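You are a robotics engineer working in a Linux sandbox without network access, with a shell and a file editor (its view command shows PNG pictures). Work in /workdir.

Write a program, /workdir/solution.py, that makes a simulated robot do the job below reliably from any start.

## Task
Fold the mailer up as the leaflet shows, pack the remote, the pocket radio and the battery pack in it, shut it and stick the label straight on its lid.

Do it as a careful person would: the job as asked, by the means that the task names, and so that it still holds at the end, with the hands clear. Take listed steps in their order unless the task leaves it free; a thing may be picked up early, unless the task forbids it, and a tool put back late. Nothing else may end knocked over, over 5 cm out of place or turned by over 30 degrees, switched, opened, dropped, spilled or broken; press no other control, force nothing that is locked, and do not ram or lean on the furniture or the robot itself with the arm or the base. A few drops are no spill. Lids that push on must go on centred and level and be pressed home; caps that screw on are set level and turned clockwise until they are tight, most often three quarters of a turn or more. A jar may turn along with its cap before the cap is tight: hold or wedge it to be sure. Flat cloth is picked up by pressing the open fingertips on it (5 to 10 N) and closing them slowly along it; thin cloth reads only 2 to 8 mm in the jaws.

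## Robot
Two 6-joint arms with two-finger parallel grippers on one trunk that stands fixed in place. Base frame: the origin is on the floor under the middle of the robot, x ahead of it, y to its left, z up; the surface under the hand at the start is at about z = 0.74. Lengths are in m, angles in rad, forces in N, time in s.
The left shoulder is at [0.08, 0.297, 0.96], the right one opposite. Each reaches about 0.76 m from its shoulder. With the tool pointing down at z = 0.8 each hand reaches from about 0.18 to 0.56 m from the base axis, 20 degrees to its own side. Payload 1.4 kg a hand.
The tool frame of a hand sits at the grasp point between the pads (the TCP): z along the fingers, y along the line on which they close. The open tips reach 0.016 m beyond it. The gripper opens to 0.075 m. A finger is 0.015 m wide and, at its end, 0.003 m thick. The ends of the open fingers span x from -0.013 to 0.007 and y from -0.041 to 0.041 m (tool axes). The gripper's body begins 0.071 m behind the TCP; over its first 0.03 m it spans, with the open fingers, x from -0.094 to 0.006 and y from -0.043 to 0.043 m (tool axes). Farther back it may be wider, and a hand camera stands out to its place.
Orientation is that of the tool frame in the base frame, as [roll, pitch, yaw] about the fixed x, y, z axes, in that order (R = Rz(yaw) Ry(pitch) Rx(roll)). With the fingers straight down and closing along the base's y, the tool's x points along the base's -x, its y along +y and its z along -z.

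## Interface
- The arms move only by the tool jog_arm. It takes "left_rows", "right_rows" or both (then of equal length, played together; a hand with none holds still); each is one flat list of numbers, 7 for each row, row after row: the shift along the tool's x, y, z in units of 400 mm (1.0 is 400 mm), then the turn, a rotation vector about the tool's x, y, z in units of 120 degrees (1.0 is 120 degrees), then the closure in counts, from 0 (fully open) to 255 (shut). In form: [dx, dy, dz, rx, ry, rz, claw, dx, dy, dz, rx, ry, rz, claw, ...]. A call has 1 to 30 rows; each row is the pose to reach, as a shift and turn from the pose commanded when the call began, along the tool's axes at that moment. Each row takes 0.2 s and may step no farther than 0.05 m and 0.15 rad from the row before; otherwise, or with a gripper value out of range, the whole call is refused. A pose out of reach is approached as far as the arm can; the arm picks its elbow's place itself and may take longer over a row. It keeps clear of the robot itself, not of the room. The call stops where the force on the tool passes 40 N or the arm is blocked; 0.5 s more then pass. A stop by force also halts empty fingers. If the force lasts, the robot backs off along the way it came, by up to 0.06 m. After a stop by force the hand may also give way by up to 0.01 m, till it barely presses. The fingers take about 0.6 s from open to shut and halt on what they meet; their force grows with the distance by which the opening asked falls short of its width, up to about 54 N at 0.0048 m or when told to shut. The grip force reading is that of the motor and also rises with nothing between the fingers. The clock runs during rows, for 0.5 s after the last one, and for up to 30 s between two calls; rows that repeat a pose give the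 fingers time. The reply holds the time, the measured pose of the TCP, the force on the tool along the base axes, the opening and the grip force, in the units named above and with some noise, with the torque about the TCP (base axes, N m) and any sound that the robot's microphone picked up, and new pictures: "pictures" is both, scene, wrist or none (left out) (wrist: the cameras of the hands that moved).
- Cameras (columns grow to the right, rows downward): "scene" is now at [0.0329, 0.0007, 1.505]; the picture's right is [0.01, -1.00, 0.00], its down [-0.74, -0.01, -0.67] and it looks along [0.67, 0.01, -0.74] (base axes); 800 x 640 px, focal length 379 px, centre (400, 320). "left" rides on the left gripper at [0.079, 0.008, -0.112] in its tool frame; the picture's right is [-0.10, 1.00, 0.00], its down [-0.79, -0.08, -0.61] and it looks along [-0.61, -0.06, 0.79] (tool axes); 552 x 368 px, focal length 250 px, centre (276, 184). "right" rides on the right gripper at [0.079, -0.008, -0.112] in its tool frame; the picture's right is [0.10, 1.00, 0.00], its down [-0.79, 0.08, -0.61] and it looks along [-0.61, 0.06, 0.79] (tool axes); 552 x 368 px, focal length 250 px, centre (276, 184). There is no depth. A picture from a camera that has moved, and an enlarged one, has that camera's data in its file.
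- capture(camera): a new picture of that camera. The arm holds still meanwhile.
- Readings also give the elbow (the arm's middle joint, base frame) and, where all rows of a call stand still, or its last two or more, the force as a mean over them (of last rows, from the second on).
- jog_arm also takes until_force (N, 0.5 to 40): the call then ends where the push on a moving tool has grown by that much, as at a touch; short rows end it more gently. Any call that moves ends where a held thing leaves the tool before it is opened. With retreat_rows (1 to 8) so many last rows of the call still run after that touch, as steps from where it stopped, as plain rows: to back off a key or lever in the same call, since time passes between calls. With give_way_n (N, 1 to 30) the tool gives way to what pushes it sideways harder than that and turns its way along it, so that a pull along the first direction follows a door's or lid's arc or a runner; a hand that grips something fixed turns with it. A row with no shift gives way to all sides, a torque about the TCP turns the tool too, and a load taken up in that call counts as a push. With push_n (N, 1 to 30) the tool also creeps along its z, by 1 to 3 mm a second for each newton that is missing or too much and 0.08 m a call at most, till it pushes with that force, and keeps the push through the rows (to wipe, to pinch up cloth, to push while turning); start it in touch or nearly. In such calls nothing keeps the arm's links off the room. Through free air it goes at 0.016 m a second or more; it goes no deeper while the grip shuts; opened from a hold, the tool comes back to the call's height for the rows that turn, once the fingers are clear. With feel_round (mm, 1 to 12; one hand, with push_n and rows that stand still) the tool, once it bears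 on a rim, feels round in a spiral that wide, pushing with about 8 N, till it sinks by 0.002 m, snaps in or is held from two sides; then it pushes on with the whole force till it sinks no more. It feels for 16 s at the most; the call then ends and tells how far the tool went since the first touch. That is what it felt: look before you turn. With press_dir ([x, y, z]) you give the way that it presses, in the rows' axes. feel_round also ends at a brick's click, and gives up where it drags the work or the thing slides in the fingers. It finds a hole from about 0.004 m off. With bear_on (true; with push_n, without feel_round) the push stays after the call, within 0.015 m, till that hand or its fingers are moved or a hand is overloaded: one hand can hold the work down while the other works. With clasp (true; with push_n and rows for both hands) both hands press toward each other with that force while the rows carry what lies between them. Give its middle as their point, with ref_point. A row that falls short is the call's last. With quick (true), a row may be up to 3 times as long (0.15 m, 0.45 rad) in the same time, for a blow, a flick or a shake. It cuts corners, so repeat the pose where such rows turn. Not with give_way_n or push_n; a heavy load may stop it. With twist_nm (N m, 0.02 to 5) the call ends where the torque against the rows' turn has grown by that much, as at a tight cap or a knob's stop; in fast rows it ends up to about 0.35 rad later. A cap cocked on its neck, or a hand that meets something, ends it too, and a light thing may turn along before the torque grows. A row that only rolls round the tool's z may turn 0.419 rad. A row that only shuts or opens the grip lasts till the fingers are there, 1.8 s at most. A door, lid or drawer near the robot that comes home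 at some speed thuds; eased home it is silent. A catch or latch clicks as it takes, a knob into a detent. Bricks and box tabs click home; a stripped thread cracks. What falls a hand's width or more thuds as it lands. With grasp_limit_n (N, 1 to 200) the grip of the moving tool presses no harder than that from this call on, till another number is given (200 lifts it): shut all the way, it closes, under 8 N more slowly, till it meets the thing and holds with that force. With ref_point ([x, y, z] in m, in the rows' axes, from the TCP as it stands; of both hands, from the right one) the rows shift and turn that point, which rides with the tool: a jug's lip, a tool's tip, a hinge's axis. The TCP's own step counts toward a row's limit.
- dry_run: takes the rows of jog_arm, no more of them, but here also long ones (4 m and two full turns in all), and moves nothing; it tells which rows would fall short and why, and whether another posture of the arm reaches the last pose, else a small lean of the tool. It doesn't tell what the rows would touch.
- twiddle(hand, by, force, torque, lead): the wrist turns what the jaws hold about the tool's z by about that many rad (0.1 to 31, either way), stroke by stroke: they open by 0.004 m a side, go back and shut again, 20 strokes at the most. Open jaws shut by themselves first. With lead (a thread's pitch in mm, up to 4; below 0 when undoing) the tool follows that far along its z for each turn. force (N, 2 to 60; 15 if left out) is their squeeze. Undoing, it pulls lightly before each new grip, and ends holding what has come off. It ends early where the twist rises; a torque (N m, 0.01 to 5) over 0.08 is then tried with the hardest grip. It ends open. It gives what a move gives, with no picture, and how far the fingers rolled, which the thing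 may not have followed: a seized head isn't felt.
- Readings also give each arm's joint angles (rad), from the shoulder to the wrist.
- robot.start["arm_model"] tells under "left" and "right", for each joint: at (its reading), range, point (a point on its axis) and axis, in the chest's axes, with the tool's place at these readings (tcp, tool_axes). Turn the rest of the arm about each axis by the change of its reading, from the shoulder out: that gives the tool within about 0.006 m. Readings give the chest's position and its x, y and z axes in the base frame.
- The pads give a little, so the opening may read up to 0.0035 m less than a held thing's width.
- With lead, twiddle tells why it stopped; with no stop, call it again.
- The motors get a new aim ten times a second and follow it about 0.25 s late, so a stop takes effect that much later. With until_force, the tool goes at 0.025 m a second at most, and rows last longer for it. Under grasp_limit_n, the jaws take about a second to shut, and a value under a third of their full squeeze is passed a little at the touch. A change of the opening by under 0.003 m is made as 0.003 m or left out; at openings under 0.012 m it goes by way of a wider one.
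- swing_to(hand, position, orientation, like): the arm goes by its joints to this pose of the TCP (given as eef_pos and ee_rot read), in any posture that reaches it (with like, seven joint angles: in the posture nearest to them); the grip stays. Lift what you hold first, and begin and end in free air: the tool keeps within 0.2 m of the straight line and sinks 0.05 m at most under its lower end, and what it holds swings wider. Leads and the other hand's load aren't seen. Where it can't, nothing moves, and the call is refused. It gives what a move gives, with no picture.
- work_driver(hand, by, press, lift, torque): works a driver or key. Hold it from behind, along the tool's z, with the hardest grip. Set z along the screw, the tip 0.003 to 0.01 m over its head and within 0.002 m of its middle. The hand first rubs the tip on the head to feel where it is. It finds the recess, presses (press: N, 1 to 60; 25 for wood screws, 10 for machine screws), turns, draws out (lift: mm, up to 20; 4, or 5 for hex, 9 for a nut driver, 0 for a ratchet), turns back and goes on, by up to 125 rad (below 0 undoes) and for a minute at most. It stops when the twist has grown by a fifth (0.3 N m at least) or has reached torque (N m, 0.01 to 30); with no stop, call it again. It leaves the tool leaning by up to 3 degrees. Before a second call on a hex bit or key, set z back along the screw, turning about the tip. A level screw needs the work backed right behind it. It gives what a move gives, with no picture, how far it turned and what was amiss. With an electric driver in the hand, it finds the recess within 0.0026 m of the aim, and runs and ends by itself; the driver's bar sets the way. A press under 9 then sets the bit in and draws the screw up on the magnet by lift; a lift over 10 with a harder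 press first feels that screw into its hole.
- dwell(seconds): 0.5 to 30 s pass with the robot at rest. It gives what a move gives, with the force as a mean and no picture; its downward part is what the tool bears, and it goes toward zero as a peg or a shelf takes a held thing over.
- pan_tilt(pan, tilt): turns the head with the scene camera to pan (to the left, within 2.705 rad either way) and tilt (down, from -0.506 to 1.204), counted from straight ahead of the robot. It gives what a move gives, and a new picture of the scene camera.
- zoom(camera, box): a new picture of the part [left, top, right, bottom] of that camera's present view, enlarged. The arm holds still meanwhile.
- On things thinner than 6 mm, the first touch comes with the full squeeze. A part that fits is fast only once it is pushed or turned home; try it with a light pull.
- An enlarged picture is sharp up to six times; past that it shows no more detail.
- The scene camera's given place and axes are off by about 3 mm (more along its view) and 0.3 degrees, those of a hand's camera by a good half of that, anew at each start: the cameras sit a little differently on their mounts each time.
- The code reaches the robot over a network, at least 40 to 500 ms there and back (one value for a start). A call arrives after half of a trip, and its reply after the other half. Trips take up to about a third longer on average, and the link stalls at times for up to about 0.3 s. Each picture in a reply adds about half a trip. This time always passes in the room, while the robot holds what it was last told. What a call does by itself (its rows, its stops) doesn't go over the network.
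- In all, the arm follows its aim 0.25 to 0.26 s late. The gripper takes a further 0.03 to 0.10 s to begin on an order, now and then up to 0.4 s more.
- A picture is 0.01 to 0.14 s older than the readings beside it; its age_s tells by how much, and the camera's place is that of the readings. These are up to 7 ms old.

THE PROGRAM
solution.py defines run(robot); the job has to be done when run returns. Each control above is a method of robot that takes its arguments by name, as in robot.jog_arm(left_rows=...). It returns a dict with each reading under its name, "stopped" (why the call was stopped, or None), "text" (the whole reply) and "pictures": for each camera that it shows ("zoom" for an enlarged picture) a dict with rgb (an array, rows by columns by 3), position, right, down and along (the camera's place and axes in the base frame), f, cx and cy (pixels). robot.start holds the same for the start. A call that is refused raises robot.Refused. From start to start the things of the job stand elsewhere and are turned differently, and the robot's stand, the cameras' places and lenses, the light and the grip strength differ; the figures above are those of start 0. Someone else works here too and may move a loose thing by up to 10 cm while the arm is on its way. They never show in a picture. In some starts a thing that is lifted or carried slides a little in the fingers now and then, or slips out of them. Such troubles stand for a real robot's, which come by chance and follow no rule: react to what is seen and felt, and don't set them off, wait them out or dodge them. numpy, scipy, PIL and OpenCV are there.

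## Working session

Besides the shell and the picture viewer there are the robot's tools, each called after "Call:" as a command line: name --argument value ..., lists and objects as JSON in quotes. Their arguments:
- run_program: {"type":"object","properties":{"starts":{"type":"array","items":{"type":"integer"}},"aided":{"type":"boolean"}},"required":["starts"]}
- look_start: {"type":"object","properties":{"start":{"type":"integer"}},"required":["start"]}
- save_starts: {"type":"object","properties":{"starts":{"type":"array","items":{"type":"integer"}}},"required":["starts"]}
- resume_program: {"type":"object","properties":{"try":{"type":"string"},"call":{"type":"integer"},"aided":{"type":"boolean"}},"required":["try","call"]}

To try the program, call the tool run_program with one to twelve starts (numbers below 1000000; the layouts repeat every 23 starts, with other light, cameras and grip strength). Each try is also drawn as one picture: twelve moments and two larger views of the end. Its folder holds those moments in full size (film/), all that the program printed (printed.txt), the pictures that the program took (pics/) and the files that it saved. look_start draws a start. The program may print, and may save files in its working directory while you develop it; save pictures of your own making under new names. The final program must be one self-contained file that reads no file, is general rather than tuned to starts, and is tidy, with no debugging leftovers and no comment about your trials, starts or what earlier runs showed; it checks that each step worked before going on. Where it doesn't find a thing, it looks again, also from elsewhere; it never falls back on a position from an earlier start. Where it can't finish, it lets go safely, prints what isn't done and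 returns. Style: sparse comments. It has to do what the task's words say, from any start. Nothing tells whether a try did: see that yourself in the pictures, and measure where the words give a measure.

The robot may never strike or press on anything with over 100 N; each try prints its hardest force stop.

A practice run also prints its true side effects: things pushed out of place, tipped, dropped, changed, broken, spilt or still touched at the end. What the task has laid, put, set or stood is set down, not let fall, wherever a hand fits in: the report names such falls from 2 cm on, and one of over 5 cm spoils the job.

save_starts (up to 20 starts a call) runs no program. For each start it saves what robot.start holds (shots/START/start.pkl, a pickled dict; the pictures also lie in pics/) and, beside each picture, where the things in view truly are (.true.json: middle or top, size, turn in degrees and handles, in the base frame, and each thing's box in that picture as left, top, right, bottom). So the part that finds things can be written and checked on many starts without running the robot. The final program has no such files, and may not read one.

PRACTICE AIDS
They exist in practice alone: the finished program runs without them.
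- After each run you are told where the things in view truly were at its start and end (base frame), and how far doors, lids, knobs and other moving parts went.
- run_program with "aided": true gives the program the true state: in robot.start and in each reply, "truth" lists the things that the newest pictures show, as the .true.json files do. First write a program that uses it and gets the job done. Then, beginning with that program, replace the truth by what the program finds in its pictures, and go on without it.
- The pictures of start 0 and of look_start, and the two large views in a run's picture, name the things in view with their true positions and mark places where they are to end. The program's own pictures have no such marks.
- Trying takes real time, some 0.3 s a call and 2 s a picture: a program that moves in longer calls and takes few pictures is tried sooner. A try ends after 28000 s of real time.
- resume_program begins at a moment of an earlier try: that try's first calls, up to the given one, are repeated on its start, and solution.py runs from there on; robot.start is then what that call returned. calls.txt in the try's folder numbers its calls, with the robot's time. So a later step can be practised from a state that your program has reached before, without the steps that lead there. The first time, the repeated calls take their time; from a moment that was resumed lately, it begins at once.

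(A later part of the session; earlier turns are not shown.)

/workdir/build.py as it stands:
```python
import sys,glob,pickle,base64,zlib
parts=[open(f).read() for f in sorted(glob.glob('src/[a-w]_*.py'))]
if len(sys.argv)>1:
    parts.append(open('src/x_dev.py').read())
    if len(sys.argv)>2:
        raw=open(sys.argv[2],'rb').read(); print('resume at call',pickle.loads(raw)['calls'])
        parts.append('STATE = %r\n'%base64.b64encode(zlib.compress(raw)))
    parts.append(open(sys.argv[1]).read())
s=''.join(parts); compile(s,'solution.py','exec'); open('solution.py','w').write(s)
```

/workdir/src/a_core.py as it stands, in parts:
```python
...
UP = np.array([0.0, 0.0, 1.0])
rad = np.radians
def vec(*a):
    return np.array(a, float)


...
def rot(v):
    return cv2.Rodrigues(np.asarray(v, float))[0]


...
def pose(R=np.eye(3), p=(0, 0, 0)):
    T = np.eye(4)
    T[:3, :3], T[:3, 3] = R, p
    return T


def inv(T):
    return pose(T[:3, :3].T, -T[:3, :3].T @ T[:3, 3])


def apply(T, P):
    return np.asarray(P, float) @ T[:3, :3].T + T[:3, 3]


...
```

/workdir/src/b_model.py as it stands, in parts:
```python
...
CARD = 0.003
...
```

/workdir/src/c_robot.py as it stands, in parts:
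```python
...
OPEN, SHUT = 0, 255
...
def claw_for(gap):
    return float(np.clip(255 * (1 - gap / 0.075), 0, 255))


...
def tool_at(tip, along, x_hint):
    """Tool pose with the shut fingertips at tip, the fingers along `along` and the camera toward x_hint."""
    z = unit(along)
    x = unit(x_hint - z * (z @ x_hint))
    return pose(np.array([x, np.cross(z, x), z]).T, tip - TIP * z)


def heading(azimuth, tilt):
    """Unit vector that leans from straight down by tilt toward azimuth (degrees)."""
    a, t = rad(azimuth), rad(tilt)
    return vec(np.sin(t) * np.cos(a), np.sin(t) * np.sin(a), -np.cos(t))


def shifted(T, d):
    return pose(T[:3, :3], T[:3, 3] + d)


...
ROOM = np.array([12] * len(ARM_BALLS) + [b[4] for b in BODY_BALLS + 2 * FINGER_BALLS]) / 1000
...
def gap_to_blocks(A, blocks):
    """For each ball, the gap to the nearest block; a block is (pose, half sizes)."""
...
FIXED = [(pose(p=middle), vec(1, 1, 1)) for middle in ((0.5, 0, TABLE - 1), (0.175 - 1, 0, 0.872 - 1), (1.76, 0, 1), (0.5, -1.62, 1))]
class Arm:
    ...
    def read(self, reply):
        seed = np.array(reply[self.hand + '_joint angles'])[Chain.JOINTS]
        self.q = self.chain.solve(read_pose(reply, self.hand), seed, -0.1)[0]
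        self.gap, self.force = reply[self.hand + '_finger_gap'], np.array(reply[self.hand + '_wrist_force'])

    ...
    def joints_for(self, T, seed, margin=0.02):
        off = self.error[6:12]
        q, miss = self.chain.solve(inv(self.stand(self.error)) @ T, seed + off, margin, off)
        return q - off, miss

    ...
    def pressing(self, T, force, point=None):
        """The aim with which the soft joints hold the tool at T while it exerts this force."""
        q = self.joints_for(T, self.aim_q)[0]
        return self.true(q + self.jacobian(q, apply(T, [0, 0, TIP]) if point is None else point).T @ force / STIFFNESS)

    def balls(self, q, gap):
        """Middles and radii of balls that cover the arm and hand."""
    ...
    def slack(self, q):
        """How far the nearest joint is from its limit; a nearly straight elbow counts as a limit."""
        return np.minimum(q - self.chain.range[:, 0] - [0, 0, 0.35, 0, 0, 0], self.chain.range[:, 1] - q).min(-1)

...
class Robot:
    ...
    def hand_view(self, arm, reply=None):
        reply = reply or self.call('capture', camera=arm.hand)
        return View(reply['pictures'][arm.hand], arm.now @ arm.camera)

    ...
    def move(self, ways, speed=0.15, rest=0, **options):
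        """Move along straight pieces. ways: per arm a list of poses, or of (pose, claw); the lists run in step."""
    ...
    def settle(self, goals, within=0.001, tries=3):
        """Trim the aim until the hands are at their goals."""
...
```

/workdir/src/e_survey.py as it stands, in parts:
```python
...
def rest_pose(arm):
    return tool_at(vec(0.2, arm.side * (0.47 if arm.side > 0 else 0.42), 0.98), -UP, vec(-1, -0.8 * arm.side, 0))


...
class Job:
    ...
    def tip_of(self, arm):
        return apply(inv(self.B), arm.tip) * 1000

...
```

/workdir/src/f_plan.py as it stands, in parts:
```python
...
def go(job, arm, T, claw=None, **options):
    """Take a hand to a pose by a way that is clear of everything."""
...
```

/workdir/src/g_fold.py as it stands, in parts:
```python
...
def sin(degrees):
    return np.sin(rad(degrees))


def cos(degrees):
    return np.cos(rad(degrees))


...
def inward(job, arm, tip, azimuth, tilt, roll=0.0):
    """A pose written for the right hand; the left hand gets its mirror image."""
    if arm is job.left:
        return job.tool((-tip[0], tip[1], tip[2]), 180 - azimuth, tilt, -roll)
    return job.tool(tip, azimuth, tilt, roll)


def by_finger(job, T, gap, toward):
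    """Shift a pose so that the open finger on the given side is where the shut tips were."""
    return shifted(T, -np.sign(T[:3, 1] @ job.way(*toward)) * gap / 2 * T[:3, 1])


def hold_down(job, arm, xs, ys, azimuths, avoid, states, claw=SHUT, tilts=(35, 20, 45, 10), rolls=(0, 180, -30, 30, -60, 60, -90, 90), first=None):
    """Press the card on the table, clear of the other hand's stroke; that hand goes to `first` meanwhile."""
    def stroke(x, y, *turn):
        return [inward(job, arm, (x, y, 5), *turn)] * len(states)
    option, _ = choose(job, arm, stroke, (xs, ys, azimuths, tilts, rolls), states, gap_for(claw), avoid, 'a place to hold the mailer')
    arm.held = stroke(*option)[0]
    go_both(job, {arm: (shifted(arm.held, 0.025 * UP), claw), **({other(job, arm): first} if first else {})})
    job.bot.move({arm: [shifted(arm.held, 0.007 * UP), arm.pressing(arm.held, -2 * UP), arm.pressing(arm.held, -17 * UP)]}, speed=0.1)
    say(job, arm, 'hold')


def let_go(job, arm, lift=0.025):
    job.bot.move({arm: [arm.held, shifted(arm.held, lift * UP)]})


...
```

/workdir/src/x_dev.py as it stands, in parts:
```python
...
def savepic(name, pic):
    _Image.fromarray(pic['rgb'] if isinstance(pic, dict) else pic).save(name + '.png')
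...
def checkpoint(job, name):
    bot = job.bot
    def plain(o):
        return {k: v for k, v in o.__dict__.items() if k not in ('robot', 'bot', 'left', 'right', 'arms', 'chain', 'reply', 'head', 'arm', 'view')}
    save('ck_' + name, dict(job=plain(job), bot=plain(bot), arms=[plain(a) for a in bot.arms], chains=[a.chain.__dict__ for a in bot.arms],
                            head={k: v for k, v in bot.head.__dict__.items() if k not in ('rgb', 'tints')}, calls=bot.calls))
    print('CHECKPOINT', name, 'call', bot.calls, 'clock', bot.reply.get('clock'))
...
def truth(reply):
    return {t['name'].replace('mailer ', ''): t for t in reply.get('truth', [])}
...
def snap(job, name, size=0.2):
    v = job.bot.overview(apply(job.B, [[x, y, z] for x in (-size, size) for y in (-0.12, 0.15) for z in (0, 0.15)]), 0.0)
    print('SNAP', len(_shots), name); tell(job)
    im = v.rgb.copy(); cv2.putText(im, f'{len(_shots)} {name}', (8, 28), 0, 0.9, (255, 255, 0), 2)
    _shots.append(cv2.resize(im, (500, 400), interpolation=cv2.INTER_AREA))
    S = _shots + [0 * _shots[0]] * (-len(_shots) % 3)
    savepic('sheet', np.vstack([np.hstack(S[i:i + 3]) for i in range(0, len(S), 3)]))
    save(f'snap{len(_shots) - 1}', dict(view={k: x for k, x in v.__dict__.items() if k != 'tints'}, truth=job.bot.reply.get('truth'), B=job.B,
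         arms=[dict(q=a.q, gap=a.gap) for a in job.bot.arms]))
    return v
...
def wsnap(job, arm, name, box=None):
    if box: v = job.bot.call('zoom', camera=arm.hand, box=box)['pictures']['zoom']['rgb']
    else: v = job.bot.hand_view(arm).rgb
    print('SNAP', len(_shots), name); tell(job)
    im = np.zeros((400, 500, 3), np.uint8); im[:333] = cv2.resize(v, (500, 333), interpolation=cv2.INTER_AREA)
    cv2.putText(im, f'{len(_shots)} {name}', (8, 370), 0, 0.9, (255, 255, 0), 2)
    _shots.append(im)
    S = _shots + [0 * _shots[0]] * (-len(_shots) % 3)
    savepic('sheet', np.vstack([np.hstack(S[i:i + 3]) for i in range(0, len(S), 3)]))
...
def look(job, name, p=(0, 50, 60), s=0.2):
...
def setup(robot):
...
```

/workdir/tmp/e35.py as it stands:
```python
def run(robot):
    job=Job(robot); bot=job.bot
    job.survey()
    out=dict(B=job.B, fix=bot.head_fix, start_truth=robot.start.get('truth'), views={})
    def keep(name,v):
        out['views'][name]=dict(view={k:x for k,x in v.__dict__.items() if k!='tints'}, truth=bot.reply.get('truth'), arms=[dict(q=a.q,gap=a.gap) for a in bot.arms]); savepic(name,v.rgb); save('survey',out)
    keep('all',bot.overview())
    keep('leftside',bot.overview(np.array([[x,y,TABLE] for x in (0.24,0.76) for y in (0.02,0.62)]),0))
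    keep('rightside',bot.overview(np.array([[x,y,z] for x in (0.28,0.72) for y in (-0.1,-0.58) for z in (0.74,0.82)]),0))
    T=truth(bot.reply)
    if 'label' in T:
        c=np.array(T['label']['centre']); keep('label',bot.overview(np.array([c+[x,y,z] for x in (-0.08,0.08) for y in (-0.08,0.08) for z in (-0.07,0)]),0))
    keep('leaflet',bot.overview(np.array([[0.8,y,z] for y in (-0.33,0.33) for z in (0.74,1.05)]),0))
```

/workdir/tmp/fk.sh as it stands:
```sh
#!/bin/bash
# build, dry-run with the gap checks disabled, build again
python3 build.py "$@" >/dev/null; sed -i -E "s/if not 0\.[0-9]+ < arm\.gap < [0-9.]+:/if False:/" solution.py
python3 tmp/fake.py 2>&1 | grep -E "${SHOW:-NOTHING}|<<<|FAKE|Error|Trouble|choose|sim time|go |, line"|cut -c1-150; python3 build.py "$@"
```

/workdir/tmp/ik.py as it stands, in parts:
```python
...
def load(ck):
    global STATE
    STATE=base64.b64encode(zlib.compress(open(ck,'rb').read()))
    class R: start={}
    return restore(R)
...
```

View /workdir/tmp/v.png

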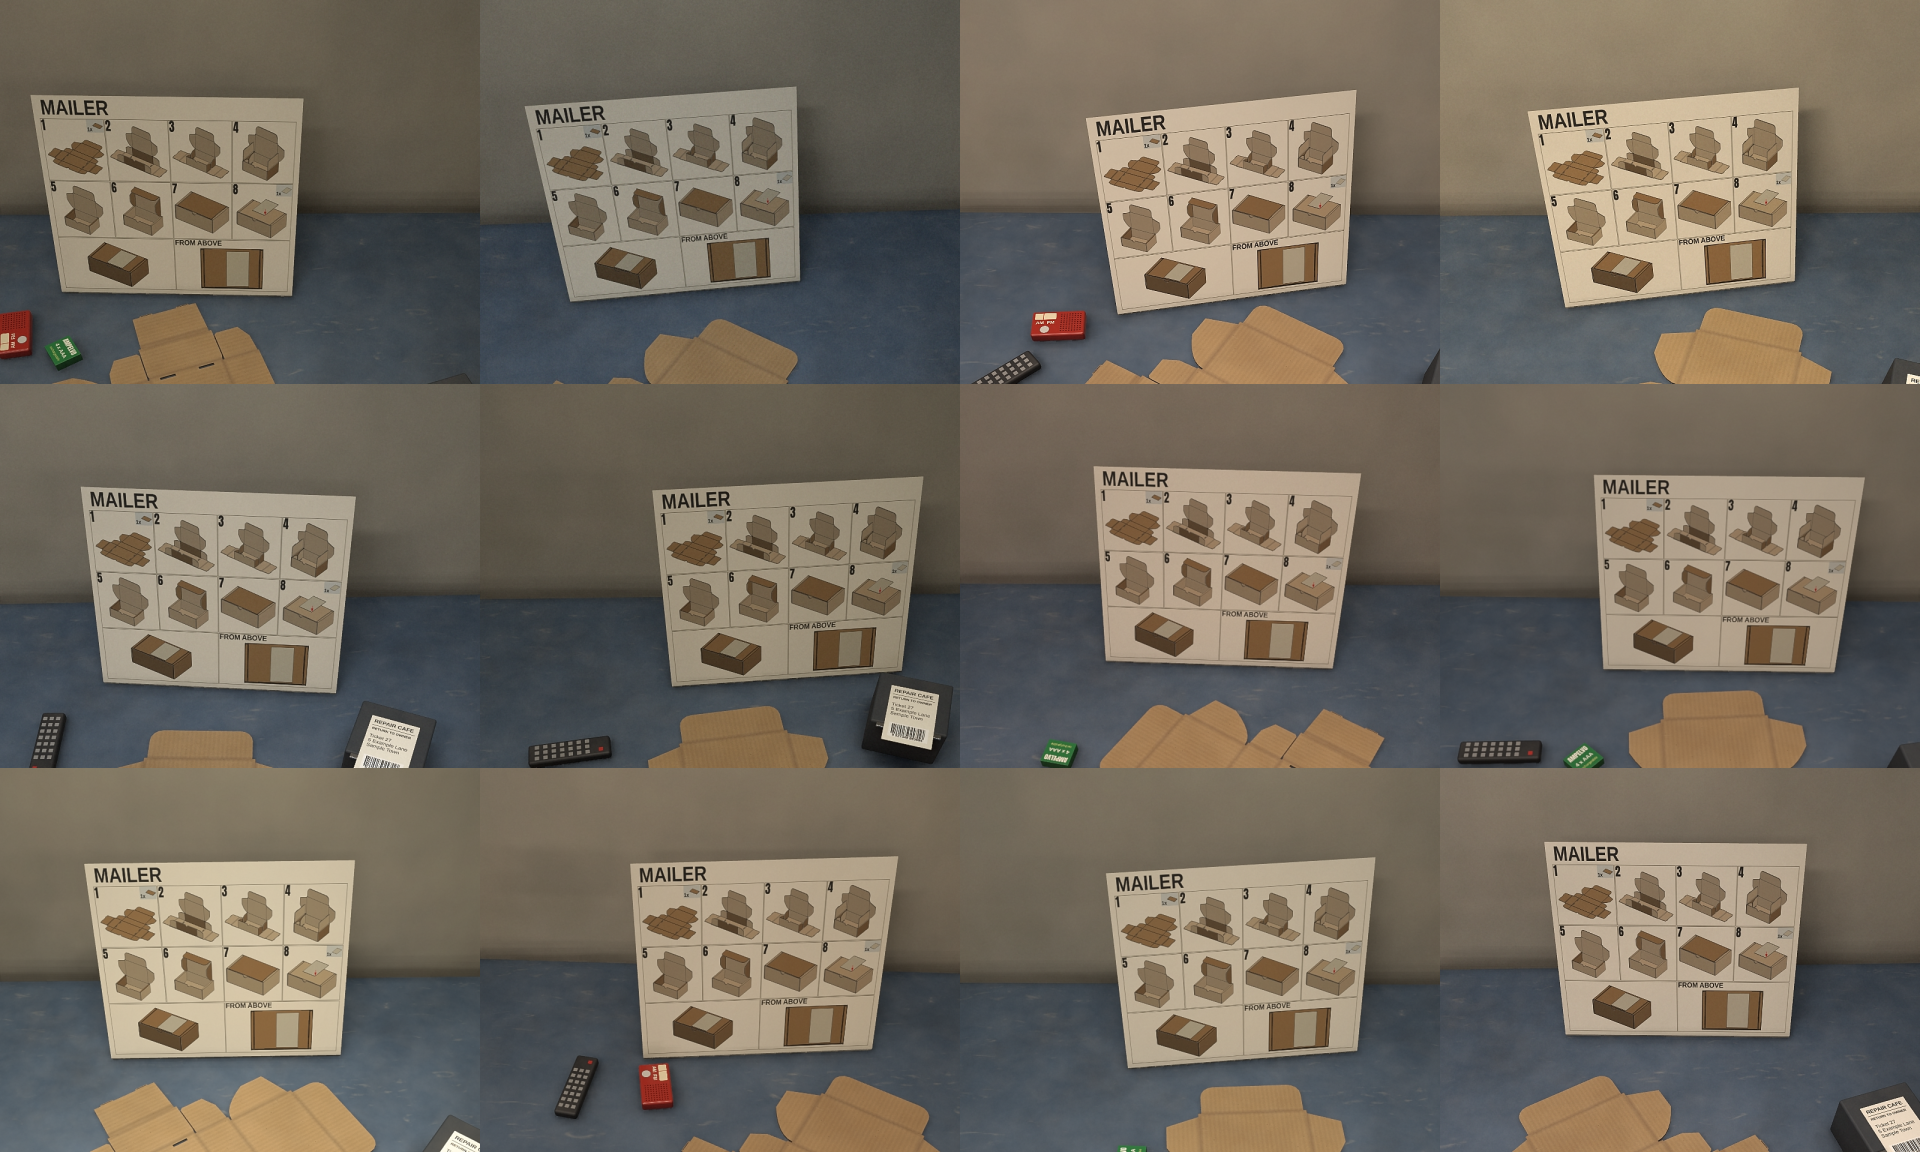

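View /workdir/tmp/v2.png

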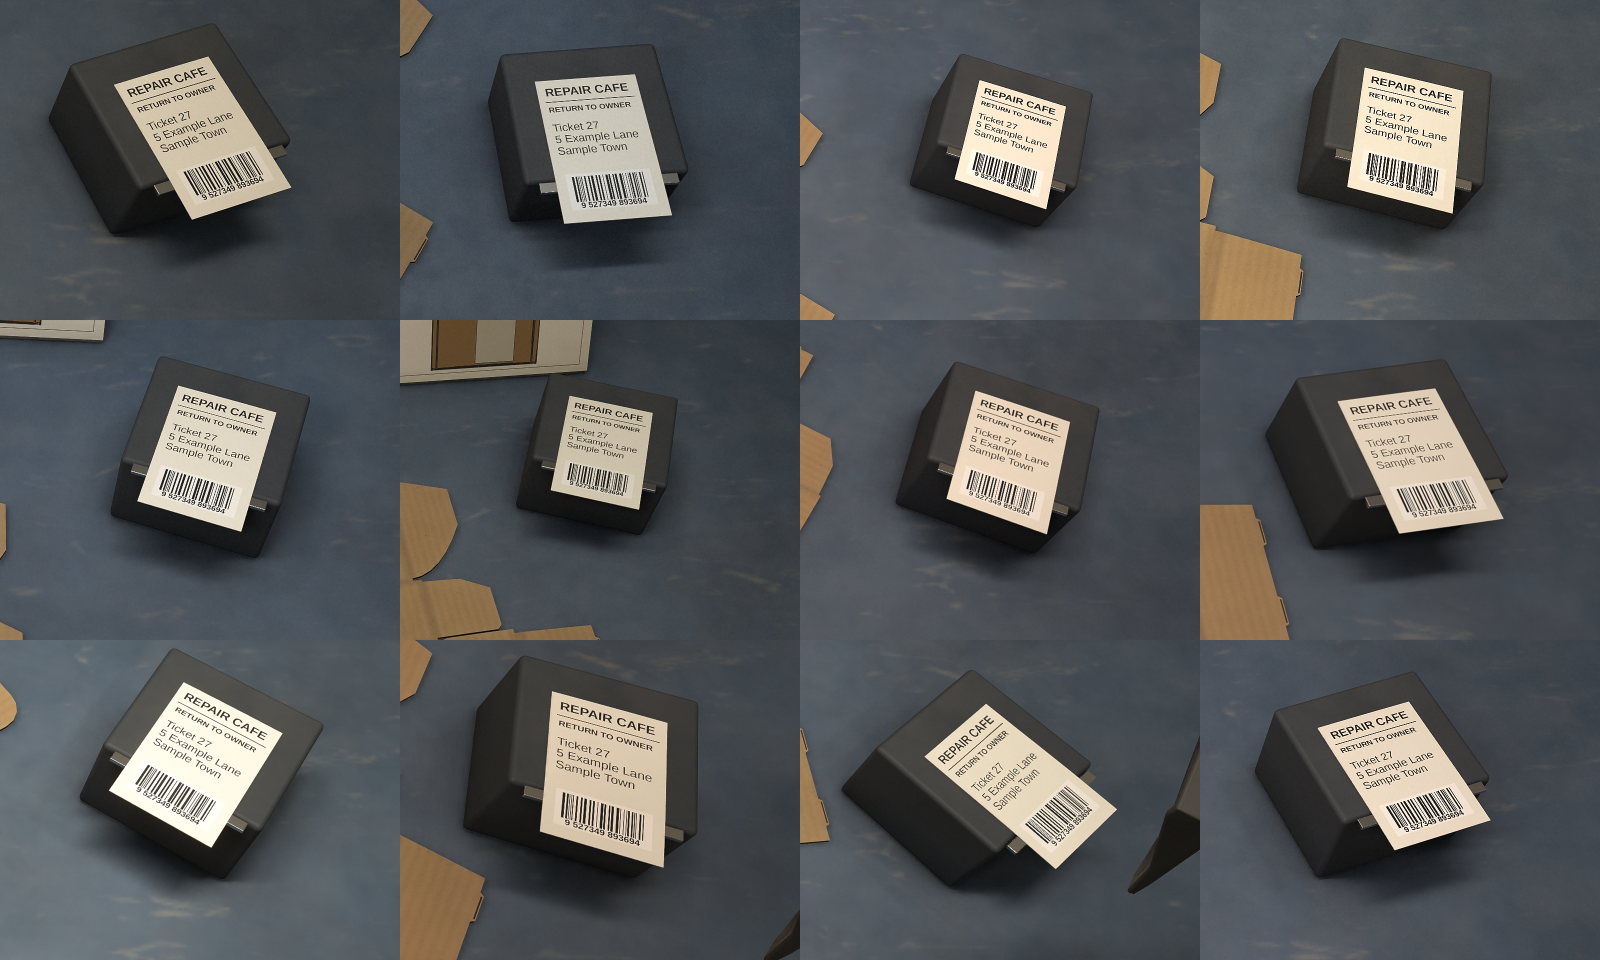

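```bash
cd /workdir && cat tmp/ik.py; cat > tmp/t50.py <<'E'
import pickle,sys
exec(open('tmp/ik.py').read())
job=load('runs/047_start5/ck_shut.pkl'); R=job.right
def grip(F,gam,pitch,flip,back=0):
    # F label frame: origin centre, -y toward the tab
    a=90+gam; al=heading(a,90-pitch); side=vec(-sin(a),cos(a),0)
    pt=vec(np.clip(gam/45,-1,1)*0.024,-0.043,0)
    return F@tool_at(pt-back*al,al,flip*side)
labs=[(.426,-.313,-71),(.345,-.22,-88),(.482,-.397,-112),(.454,-.355,-108),(.536,-.203,-112),(.594,-.294,-107),(.461,-.424,-114),(.486,-.407,-80),(.461,-.322,-127),(.409,-.461,-107),(.362,-.46,-52),(.539,-.327,-72),(.33,-.3,-90),(.62,-.47,-60)]
gams=(-60,-30,0,30,45,60,75,90)
def table(F,obst,flip,pitch):
    T=np.array([[grip(F,g,pitch,flip,b) for b in (0,0.035)] for g in gams])
    q,miss=R.joints_for(T,R.chain.at); sl=R.slack(q).min(1); room=(gap_to_blocks(R.balls(q,0.02),obst)-ROOM).min((1,2))
    return ' '.join('   .' if m.max()>1e-3 or s<0.03 else '%4d'%min(r*1e3,20) for m,s,r in zip(miss,sl,room))
print(gams)
for x,y,yaw in labs:
    F=pose(rot([0,0,rad(yaw)]),(x,y,.815)); fd=(F@pose(p=(0,.027,-.038)),vec(.06,.059,.0375))
    for flip in (1,-1): print((x,y,yaw),'%2d'%flip,' | '.join(table(F,FIXED+[fd],flip,p) for p in (10,25,40)))
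for x,y,yaw in ((.41,0,-90),(.46,0,-90),(.46,-.05,-90),(.45,0,-60)):
    F=pose(rot([0,0,rad(yaw)]),(x,y,.81))@pose(p=(0.02,0,0))
    for flip in (1,-1): print('box',(x,y,yaw),'%2d'%flip,' | '.join(table(F,FIXED,flip,p) for p in (10,25,40)))
E
python3 build.py tmp/e35.py; python3 tmp/t50.py
```

```text
import glob,pickle,zlib,base64
for f in sorted(glob.glob('src/[a-x]_*.py')): exec(open(f).read())
def load(ck):
    global STATE
    STATE=base64.b64encode(zlib.compress(open(ck,'rb').read()))
    class R: start={}
    return restore(R)
def chk(job,arm,T,tag=''):
    q,m=arm.joints_for(T,arm.chain.at); r=arm.chain.range
    print(tag,arm.hand,q.round(2),'miss %.3f'%m,'margin %.2f'%np.minimum(q-r[:,0],r[:,1]-q).min(),'cam',(apply(inv(job.B)@T,[.085,0,-.12])*1e3).round(0))
(-60, -30, 0, 30, 45, 60, 75, 90)
(0.426, -0.313, -71)  1    .    .    .   -5    .    .    .    . |    .    .   -3    4  -15    .    .    . |    .    .   20   20   12    7    .    .
(0.426, -0.313, -71) -1  -12    .    .    .    .    .    .    . |    2    .    .    .    .    .    .    . |    7   20   20    .    .    .    .    .
(0.345, -0.22, -88)  1    .    .    .    .  -57  -57  -23    . |    .    .    .    .  -29  -29  -13   -2 |    .    .    .    .    0    0    5    5
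(0.345, -0.22, -88) -1    .  -84    .    .    .    .    .   -5 |  -29  -37    .    .    .    .    .    . |    0   -1  -18    .    .    .    .    .
(0.482, -0.397, -112)  1    .    .    .    .  -25  -49  -80    . |    .    .    .    8    9  -37  -62    . |    .    .   20   20   14  -14  -36  -43
(0.482, -0.397, -112) -1    .   20    .    .    .    .    .    . |    3   20    7  -10    .    .    .    . |    7   20   20   20    .    .    .    .
(0.454, -0.355, -108)  1    .    .    .    .  -37  -20  -48    . |    .    .    .   -4   13   -6  -26  -35 |    .    .   20   20   14    7    0   -3
(0.454, -0.355, -108) -1    .   20    .    .    .    .    .    . |    3   20   -7    .    .    .    .    . |    7   20   20   20    .    .    .    .
(0.536, -0.203, -112)  1    .    .    .    .    .    .   -2   -7 |    .    .    .   15   13    3   -1   -2 |    .    .    .   20   14    7    5    5
(0.536, -0.203, -112) -1    .   20   20    .    .    .    .    . |    .   20   20   14    8   20    .    . |    .   20   20   20   20   20    .    .
(0.594, -0.294, -107)  1    .    .    .    .   12    2   -2    . |    .    .   20   20   13    3   -1   -2 |    .    .   20   20   14    7    5    5
(0.594, -0.294, -107) -1    .   20   20    .    .   20    .    . |    .   20   20   20   20    .    .    . |    .   20   20   20   20    .    .    .
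(0.461, -0.424, -114)  1    .    .    .    .  -35  -73    .    . |    .    .    .    0  -16  -62  -86    . |    .    .   20   20   -4  -40  -62  -71
(0.461, -0.424, -114) -1    .   20    .    .    .    .    .    . |    3   20   -1  -12    .    .    .    . |    7   20   20   20    .    .    .    .
(0.486, -0.407, -80)  1    .    .    .  -82    .    .    .    . |    .    .   18  -69  -99    .    .    . |    .   20   20  -46  -74  -79    .    .
(0.486, -0.407, -80) -1    2    .    .    .    .    .    .    . |    3    2   -4    .    .    .    .    . |    7   20   20    .    .    .    .    .
(0.461, -0.322, -127)  1    .    .    .    .    .    .   -7   -7 |    .    .    .    .  -12    3   -1   -2 |    .    .    .   20   14    7    5    5
(0.461, -0.322, -127) -1    .   12   -1    .    .    .    .    . |    .   20   20    .    .    .    .    . |    .   20   20   20   20   20    .    .
(0.409, -0.461, -107)  1    .    .    .  -53  -93    .    .    . |    .    .    .  -35  -91 -119    .    . |    .   20   20  -27  -74 -101 -114    .
(0.409, -0.461, -107) -1    2    .    .    .    .    .    .    . |    3    2    .    .    .    .    .    . |    7   20   20    .    .    .    .    .
(0.362, -0.46, -52)  1    .  -68    .    .    .    .    .    . |    .  -36 -124    .    .    .    .    . |  -18  -29 -110    .    .    .    .    .
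(0.362, -0.46, -52) -1    .    .    .    .    .    .    .    . |    .    .    .    .    .    .    .    . |    .    .    .    .    .    .    .    .
(0.539, -0.327, -72)  1    .    .    .   -9    .    .    .    . |    .    9   20    2  -25    .    .    . |    .   20   20   20    4    .    .    .
(0.539, -0.327, -72) -1    2    .    .    .    .    .    .    . |    3   20   17    .    .    .    .    . |    7   20   20    .    .    .    .    .
(0.33, -0.3, -90)  1    .    .    .  -90  -63  -59    .    . |    .    .    .  -31  -29  -29  -29   -3 |    .    .    .  -13    0    0    0    5
(0.33, -0.3, -90) -1  -59  -91    .    .    .    .    .    . |  -29  -32    .    .    .    .    .   -7 |    0  -13    .    .    .    .    .    .
(0.62, -0.47, -60)  1    .   20  -92    .    .    .    .    . |   20   20  -95    .    .    .    .    . |   20   20  -81    .    .    .    .    .
(0.62, -0.47, -60) -1    2    .    .    .    .    .    .    . |    3   20    .    .    .    .    .    . |    7   20    .    .    .    .    .    .
box (0.41, 0, -90)  1    .    .    .    .    .    .   20   20 |    .    .    .  -20   -6   11   20   20 |    .    .    .   20   20   20   20   20
box (0.41, 0, -90) -1    .    .  -65    .    .    .    .    . |    .  -11  -21  -21  -22  -19    .    . |    .   20   20   20   20   20    .    .
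box (0.46, 0, -90)  1    .    .    .    .    .    .   20   20 |    .    .    .   -1   20   20   20   20 |    .    .    .   20   20   20   20   20
box (0.46, 0, -90) -1    .    .  -58    .    .    .    .    . |    .   20   11  -12   -8    7    .    . |    .   20   20   20   20   20    .    .
box (0.46, -0.05, -90)  1    .    .    .    .    .    .   20   20 |    .    .    .   -3   20   20   20   20 |    .    .    .   20   20   20   20   20
box (0.46, -0.05, -90) -1    .   20  -64    .    .    .    .    . |    .   20    6  -17  -12    7    .    . |    .   20   20   20   20    .    .    .
box (0.45, 0, -60)  1    .    .    .    .   20   20    .    . |    .    .    1   20   20   20   20    . |    .    .   20   20   20   20   20    .
box (0.45, 0, -60) -1   16  -60    .    .    .    .    .    . |   20    9   -9   16    .    .    .    . |   20   20   20   20    .    .    .    .
```

```bash
cd /workdir && cat > tmp/e36.py <<'E'
def grip(F,gam,pitch,flip,back=0):
    a=90+gam; al=heading(a,90-pitch); side=vec(-sin(a),cos(a),0)
    pt=vec(np.clip(gam/45,-1,1)*0.02,-0.043,0)
    return F@tool_at(pt-back*al,al,flip*side)
def lab(tag,p,s=0.1):
    look(job,tag,apply(inv(job.B),p)*1000,s); t=truth(bot.reply).get('label'); print(tag,t,R.gap,R.force,(R.tip).round(4))
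def run(robot):
    setup(robot)
    go(job,R,rest_pose(R))
    F=pose(rot([0,0,rad(-107)]),(.594+.003,-.294+.001,.815))
    o=(20,25,1)
    go(job,R,grip(F,*o,0.045),claw_for(0.03)); lab('before',F[:3,3])
    bot.move({R:grip(F,*o)},speed=0.06); bot.settle({R:grip(F,*o)}); lab('at',F[:3,3])
    bot.grip({R:SHUT}); lab('shut',F[:3,3]); checkpoint(job,'tab')
    for d in ((0,0,.01),(0,0,.03),(0,-.01,.06),(0,-.01,.11)):
        bot.move({R:grip(F@pose(p=d),*o)},speed=0.05); lab(str(d),F[:3,3]+[0,0,d[2]/2],0.11)
    G=job.B@pose(p=(0.02,0,0.07+0.10))
    bot.move({R:grip(G,20,30,1)},speed=0.1); lab('over',G[:3,3],0.14); checkpoint(job,'over')
    T=tool_at(G[:3,3]+[-0.01,0.2,0.0],heading(-90,65),UP)
    go(job,L,T,OPEN); v=bot.hand_view(L); savepic('side',v.rgb); wsnap(job,R,'wrist')
E
sed -i 's/_shots.append(cv2.resize(im, (500, 400), interpolation=cv2.INTER_AREA))/_shots.append(cv2.resize(im, (450, 360), interpolation=cv2.INTER_AREA))/; s/im = np.zeros((400, 500, 3), np.uint8); im\[:333\] = cv2.resize(v, (500, 333), interpolation=cv2.INTER_AREA)/im = np.zeros((360, 450, 3), np.uint8); im[:300] = cv2.resize(v, (450, 300), interpolation=cv2.INTER_AREA)/; s/(8, 370), 0, 0.9/(8, 340), 0, 0.9/' src/x_dev.py
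tmp/fk.sh tmp/e36.py runs/047_start5/ck_shut.pkl
```

```text
sim time 31.10000000000001
resume at call 331
```

Call:
resume_program --try "047_start5" --call 331 --aided true

```text
start 5: the program ran to its end; ended at 796 s after 23 calls; force stops 0; side effects: parcel label is still touched; picture: runs/049_start5/film.png
truly, at the start (base frame, m): mailer middle [0.365, -0.052, 0.741], turned -82.0 degrees; remote middle [0.586, 0.256, 0.748], turned 99.0 degrees; mailer inside top [0.369, -0.051, 0.743], turned -82.0 degrees; pocket radio middle [0.322, 0.414, 0.749], turned 83.0 degrees; battery pack middle [0.488, 0.218, 0.748], turned -44.0 degrees; label middle [0.594, -0.294, 0.815], turned -107.0 degrees; mailer front wall middle [0.27, -0.065, 0.741], turned to 0.0 degrees (shut 90.0, open 0.0); mailer right front ear middle [0.289, -0.192, 0.741], turned to -0.0 degrees (shut 90.0, open 0.0); mailer right outer wall middle [0.384, -0.186, 0.741], turned to 0.0 degrees (shut 90.0, open 0.0); mailer back wall middle [0.461, -0.038, 0.741], turned to -0.0 degrees (shut 90.0, open 0.0); mailer right wall top middle [0.389, -0.222, 0.741], turned to 0.0 degrees (shut 90.0, open 0.0); mailer left front ear middle [0.253, 0.062, 0.741], turned to -0.0 degrees (shut 90.0, open 0.0); mailer left outer wall middle [0.346, 0.083, 0.741], turned to 0.0 degrees (shut 90.0, open 0.0); mailer right back ear middle [0.477, -0.166, 0.741], turned to 0.0 degrees (shut 90.0, open 0.0); mailer right inner wall middle [0.394, -0.257, 0.741], turned to 0.0 degrees (shut 90.0, open 0.0); mailer left wall top middle [0.341, 0.119, 0.741], turned to 0.0 degrees (shut 90.0, open 0.0)
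truly, at the end (base frame, m): mailer middle [0.415, -0.006, 0.741], turned -91.0 degrees; remote middle [0.586, 0.256, 0.748], turned 99.0 degrees; pocket radio middle [0.322, 0.414, 0.749], turned 83.0 degrees; battery pack middle [0.489, 0.219, 0.748], turned -43.0 degrees; label middle [0.404, -0.028, 0.881], turned -88.0 degrees; mailer lid middle [0.416, -0.006, 0.804], turned to 91.5 degrees (shut 90.0, open 0.0); mailer right wall top middle [0.413, -0.106, 0.807], turned to 82.6 degrees (shut 90.0, open 0.0); mailer left wall top middle [0.416, 0.094, 0.807], turned to 86.0 degrees (shut 90.0, open 0.0); mailer front wall middle [0.35, -0.005, 0.774], turned to 89.4 degrees (shut 90.0, open 0.0); mailer tuck flap middle [0.354, -0.005, 0.773], turned to 88.1 degrees (shut 90.0, open 0.0); mailer right inner wall middle [0.413, -0.103, 0.775], turned to 96.7 degrees (shut 90.0, open 0.0); mailer left outer wall middle [0.416, 0.097, 0.774], turned to 89.6 degrees (shut 90.0, open 0.0); mailer right outer wall middle [0.413, -0.11, 0.774], turned to 89.6 degrees (shut 90.0, open 0.0); mailer left lid wing middle [0.417, 0.086, 0.78], turned to 89.1 degrees (shut 90.0, open 0.0); mailer left inner wall middle [0.416, 0.09, 0.775], turned to 93.3 degrees (shut 90.0, open 0.0); mailer left front ear middle [0.381, 0.094, 0.773], turned to 89.6 degrees (shut 90.0, open 0.0)
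truly, parts that move: mailer front wall turns from 90 (shut) to 0 (open) degrees: 0 at the start, 0 to 91.2 on the way, 89.4 at the end; mailer right front ear turns from 90 (shut) to 0 (open) degrees: -0 at the start, -0 to -0 on the way, -0 at the end; mailer right outer wall turns from 90 (shut) to 0 (open) degrees: 0 at the start, 0 to 89.6 on the way, 89.6 at the end; mailer back wall turns from 90 (shut) to 0 (open) degrees: -0 at the start, -0 to 91.2 on the way, 90.6 at the end; mailer right wall top turns from 90 (shut) to 0 (open) degrees: 0 at the start, 0 to 82.6 on the way, 82.6 at the end; mailer left front ear turns from 90 (shut) to 0 (open) degrees: -0 at the start, -0 to 89.6 on the way, 89.6 at the end; mailer left outer wall turns from 90 (shut) to 0 (open) degrees: 0 at the start, 0 to 89.6 on the way, 89.6 at the end; mailer right back ear turns from 90 (shut) to 0 (open) degrees: 0 at the start, 0 to 0 on the way, 0 at the end
 {'name': 'label', 'centre': [0.594, -0.294, 0.815], 'size': [0.076, 0.114, 0.0], 'yaw': -107.0, 'tilt': 0, 'foot_top_z': [0.814, 0.816]} 0.03 [-0.6  0.3  0.6] [ 0.5537 -0.2879  0.8151]
341 LOOK 2 shut {'topR': 83, 'outerR': 90, 'innerR': 97, 'wingR': 91, 'back': 91, 'lid': 92, 'flap': 88, 'front': 89}
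shut {'name': 'label', 'centre': [0.597, -0.293, 0.825], 'size': [0.076, 0.114, 0.0], 'yaw': -105.0, 'tilt': 5, 'foot_top_z': [0.815, 0.834]} 0.0003 [-4.1 -0.4  3.4] [ 0.5564 -0.2884  0.8276]
CHECKPOINT tab call 341 clock None
343 LOOK 3 (0, 0, 0.01) {'topR': 83, 'outerR': 90, 'innerR': 97, 'wingR': 91, 'back': 91, 'lid': 92, 'flap': 88, 'front': 89}
(0, 0, 0.01) {'name': 'label', 'centre': [0.596, -0.293, 0.826], 'size': [0.076, 0.114, 0.0], 'yaw': -105.0, 'tilt': 6, 'foot_top_z': [0.815, 0.836]} 0.0003 [ 1.2 -1.2 -1.7] [ 0.5558 -0.288   0.8296]
345 LOOK 4 (0, 0, 0.03) {'topR': 83, 'outerR': 90, 'innerR': 97, 'wingR': 91, 'back': 91, 'lid': 92, 'flap': 88, 'front': 89}
(0, 0, 0.03) {'name': 'label', 'centre': [0.593, -0.293, 0.834], 'size': [0.076, 0.114, 0.0], 'yaw': -105.0, 'tilt': 18, 'foot_top_z': [0.815, 0.853]} 0.0003 [ 2.1 -0.3 -2.8] [ 0.5537 -0.2877  0.8455]
347 LOOK 5 (0, -0.01, 0.06) {'topR': 83, 'outerR': 90, 'innerR': 97, 'wingR': 91, 'back': 91, 'lid': 92, 'flap': 88, 'front': 89}
(0, -0.01, 0.06) {'name': 'label', 'centre': [0.577, -0.29, 0.849], 'size': [0.076, 0.114, 0.0], 'yaw': -105.0, 'tilt': 35, 'foot_top_z': [0.815, 0.883]} 0.0003 [ 1.  -1.1 -1.5] [ 0.5439 -0.2845  0.8751]
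349 LOOK 6 (0, -0.01, 0.11) {'topR': 83, 'outerR': 90, 'innerR': 97, 'wingR': 91, 'back': 91, 'lid': 92, 'flap': 88, 'front': 89}
(0, -0.01, 0.11) {'name': 'label', 'centre': [0.573, -0.29, 0.895], 'size': [0.076, 0.114, 0.0], 'yaw': -105.0, 'tilt': 39, 'foot_top_z': [0.858, 0.932]} 0.0003 [ 0.7 -0.4 -5.3] [ 0.5431 -0.2841  0.9247]
351 LOOK 7 over {'lid': 92, 'topR': 83, 'front': 89, 'flap': 88, 'wingR': 91, 'innerR': 97, 'outerR': 90, 'topL': 86, 'back': 91, 'wingL': 89}
over {'name': 'label', 'centre': [0.404, -0.028, 0.881], 'size': [0.076, 0.114, 0.0], 'yaw': -87.0, 'tilt': 41, 'foot_top_z': [0.841, 0.922]} 0.0003 [0.1 0.3 2.1] [ 0.3764 -0.0326  0.9095]
CHECKPOINT over call 351 clock None
SNAP 8 wrist
   TRUE ([0.415, -0.006, 0.741], -91.0, 0) {'lid': 91.5, 'right wall top': 82.6, 'left wall top': 86.0, 'front wall': 89.4, 'tuck flap': 88.1, 'right lid wing': 90.6, 'right inner wall': 96.7, 'left outer wall': 89.6, 'right outer wall': 89.6, 'left lid wing': 89.1}
```

View /workdir/runs/049_start5/sheet.png

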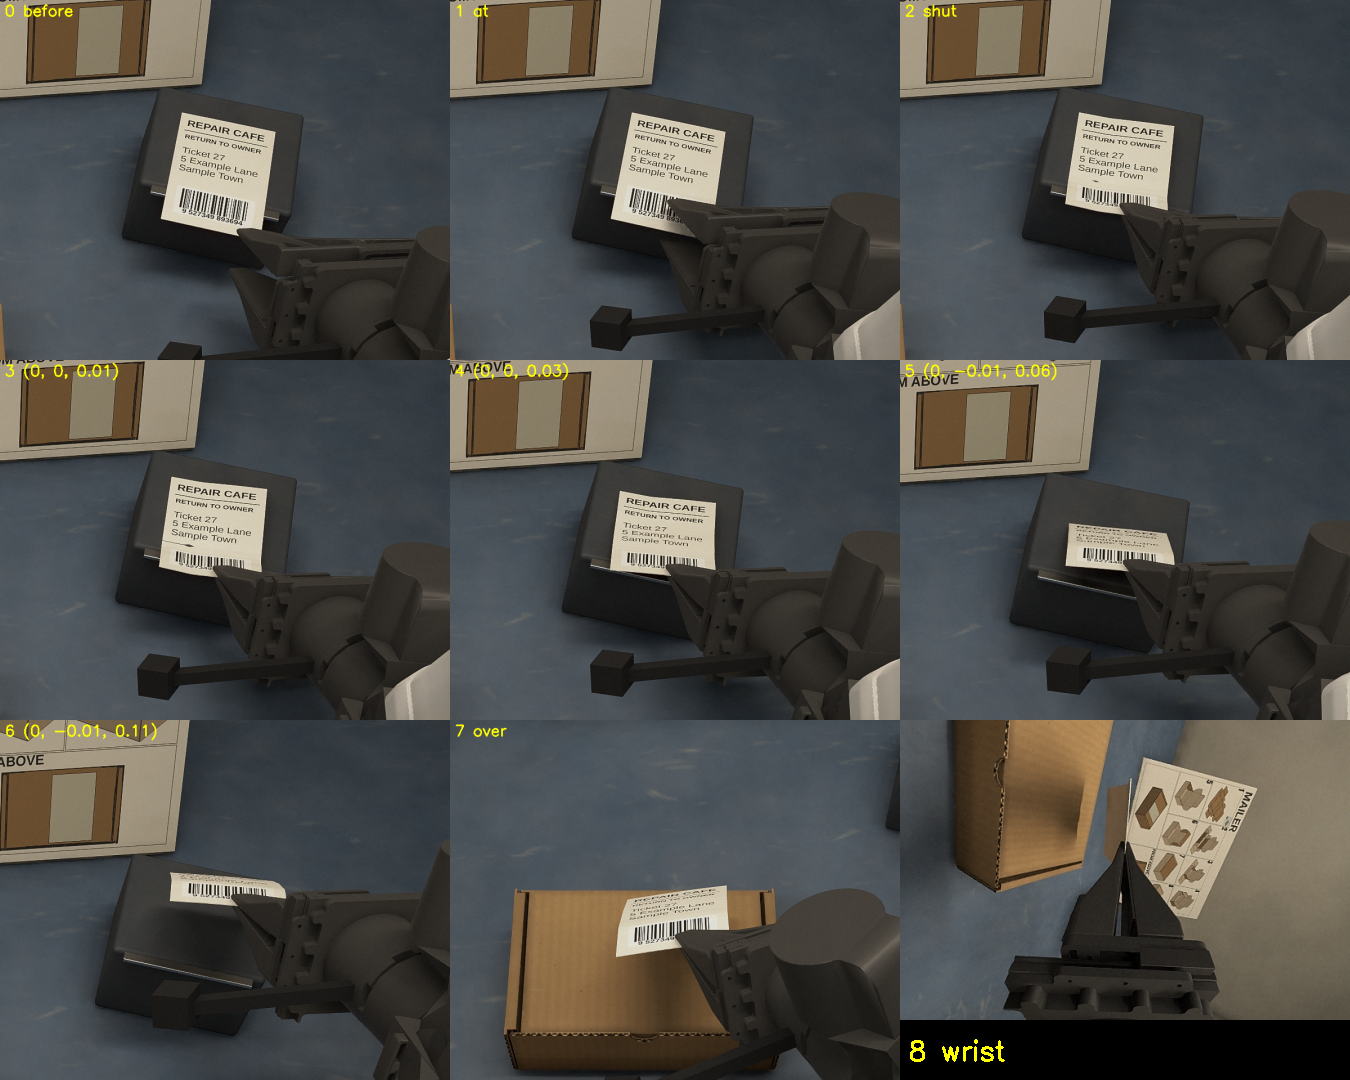

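View /workdir/runs/049_start5/side.png

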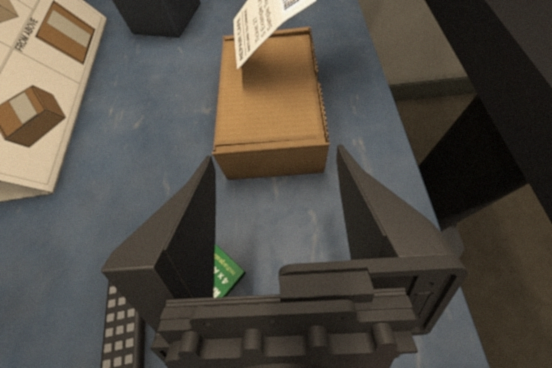

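```bash
cd /workdir && cat > src/j_label.py <<'E'


# ---------------------------------------------------------------- the label
LABEL = vec(0.076, 0.114)
NIP = 0.012
LID_TOP = 0.0675


def tab_pose(F, turn, flip, pitch, back=0):
    """The pose that holds the free end of a label lying at F, bent up by `pitch`; the fingers lie at `turn` to its length."""
    along = vec(-sin(turn), cos(turn), 0)
    tip = pose(rot([-rad(pitch), 0, 0]), (0.024 * np.clip(turn / 60, -1, 1), NIP - LABEL[1] / 2, 0))
    return F @ tip @ tool_at(-back * along, along, flip * np.cross(UP, along))


def label_goal(job):
    return job.B @ pose(p=(0.02, 0.001, LID_TOP))


def lowered(job, grip, pitch, slope, above=0):
    """The held label's far end is over its place while the label slopes down to it."""
    free = LABEL[1] - NIP
    return tab_pose(label_goal(job) @ pose(p=(0, free * (1 - cos(slope)), free * sin(slope) + above)), *grip, pitch)


def lay_label(job, grip, pitch):
    bot, left, right = job.bot, job.left, job.right
    hanging = pitch + 14
    bot.move({right: lowered(job, grip, pitch, hanging, 0.012)}, speed=0.1)
    lab('hover')
    for slope in (hanging, 0.6 * hanging, 10, 2):
        bot.move({right: lowered(job, grip, pitch, slope)}, speed=0.04)
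        lab(f'slope {slope}')
    hold_down(job, left, (-20,), (25, 35), (180, 165, 195), right.balls(right.q, 0.02), [{}], z=LID_TOP * 1000, force=10)
    lab('pressed')
    bot.move({right: (by_finger(job, lowered(job, grip, pitch, 3), 0.014, (0, 0, -1)), claw_for(0.014))}, speed=0.03, rest=3)
    lab('opened')
    for out in (0.008, 0.03):
        bot.move({right: shifted(right.aim, job.way(0, -out, 0.1 * out))}, speed=0.04)
        lab('out')


def rub_label(job):
    bot, left, right = job.bot, job.left, job.right
    let_go(job, left)
    hold_down(job, left, (65,), (0,), (180,), None, [{}], z=LID_TOP * 1000, force=14)

    def tip(x, y, z=0, force=0, way=0):
        return right.pressing(inward(job, right, (20 + x, y, LID_TOP * 1000 + z), 180, 25, 90), force * job.way(0, 0.5 * way, -1))
    go(job, right, tip(0, 15, 30), SHUT)
    for x, first, last in ((0, 15, -52), (0, -10, 52), (-24, 50, -52), (24, -50, 52)):
        way = np.sign(last - first)
        bot.move({right: [tip(x, first, 12), tip(x, first, 0, 7), tip(x, first, 0, 7, way), tip(x, last, 0, 7, way), tip(x, last, 0, 2), tip(x, last, 12)]}, speed=0.08)
        lab('rubbed')
    bot.move({right: tip(x, last, 50)})
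    let_go(job, left, 0.05)
E
python3 - <<'E'
s=open('/workdir/src/g_fold.py').read()
s=s.replace("rolls=(0, 180, -30, 30, -60, 60, -90, 90), first=None):","rolls=(0, 180, -30, 30, -60, 60, -90, 90), first=None, z=CARD * 1000, force=17):")
s=s.replace("return [inward(job, arm, (x, y, 5), *turn)] * len(states)","return [inward(job, arm, (x, y, z + 2), *turn)] * len(states)")
s=s.replace("arm.pressing(arm.held, -17 * UP)]}, speed=0.1)","arm.pressing(arm.held, -force * UP)]}, speed=0.1)")
open('/workdir/src/g_fold.py','w').write(s)
E
cat > tmp/e37.py <<'E'
def lab(tag):
    look(job,tag,(20,0,75),0.1); t=truth(bot.reply).get('label',{}); m=truth(bot.reply).get('mailer',{}); print(tag,[t.get(k) for k in ('centre','yaw','tilt','foot_top_z')],m.get('centre'),m.get('yaw'),R.gap,R.force,job.tip_of(R).round(1))
def run(robot):
    setup(robot)
    go(job,L,rest_pose(L))
    lay_label(job,(20,1),25); checkpoint(job,'laid')
    rub_label(job)
    go(job,L,rest_pose(L)); go(job,R,rest_pose(R)); lab('end')
E
tmp/fk.sh tmp/e37.py runs/049_start5/ck_over.pkl
```

```text
   call 359 rows 3 zbody L 271 R 62  jmargin L 0.09 R 0.16 clear [401.  -7.] <<<<<<
   call 361 rows 2 zbody L 271 R 49  jmargin L 0.09 R 0.08 clear [392. -20.] <<<<<<
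  choose a place to hold the mailer left [-20, 25, 180, 35, 0] room 22 slack 0.86
   call 363 rows 20 zbody L 115 R 49  jmargin L 0.13 R 0.08 clear [ 67. -20.] <<<<<<
   call 364 rows 5 zbody L 46 R 49  jmargin L 0.82 R 0.08 clear [ 40. -20.] <<<<<<
   call 366 rows 5 zbody L 46 R 56  jmargin L 0.82 R 0.11 clear [ 27. -15.] <<<<<<
   call 368 rows 2 zbody L 46 R 60  jmargin L 0.82 R 0.12 clear [ 33. -11.] <<<<<<
   call 370 rows 4 zbody L 46 R 61  jmargin L 0.82 R 0.09 clear [43. -9.] <<<<<<
   call 372 rows 3 zbody L 75 R 63  jmargin L 0.77 R 0.09 clear [80. -5.] <<<<<<
  choose a place to hold the mailer left [65, 0, 180, 35, 0] room 22 slack 0.92
   call 373 rows 4 zbody L 117 R 63  jmargin L 0.79 R 0.09 clear [97. -5.] <<<<<<
   call 374 rows 5 zbody L 44 R 63  jmargin L 0.89 R 0.09 clear [93. -5.] <<<<<<
sim time 62.699999999999996
resume at call 351
```

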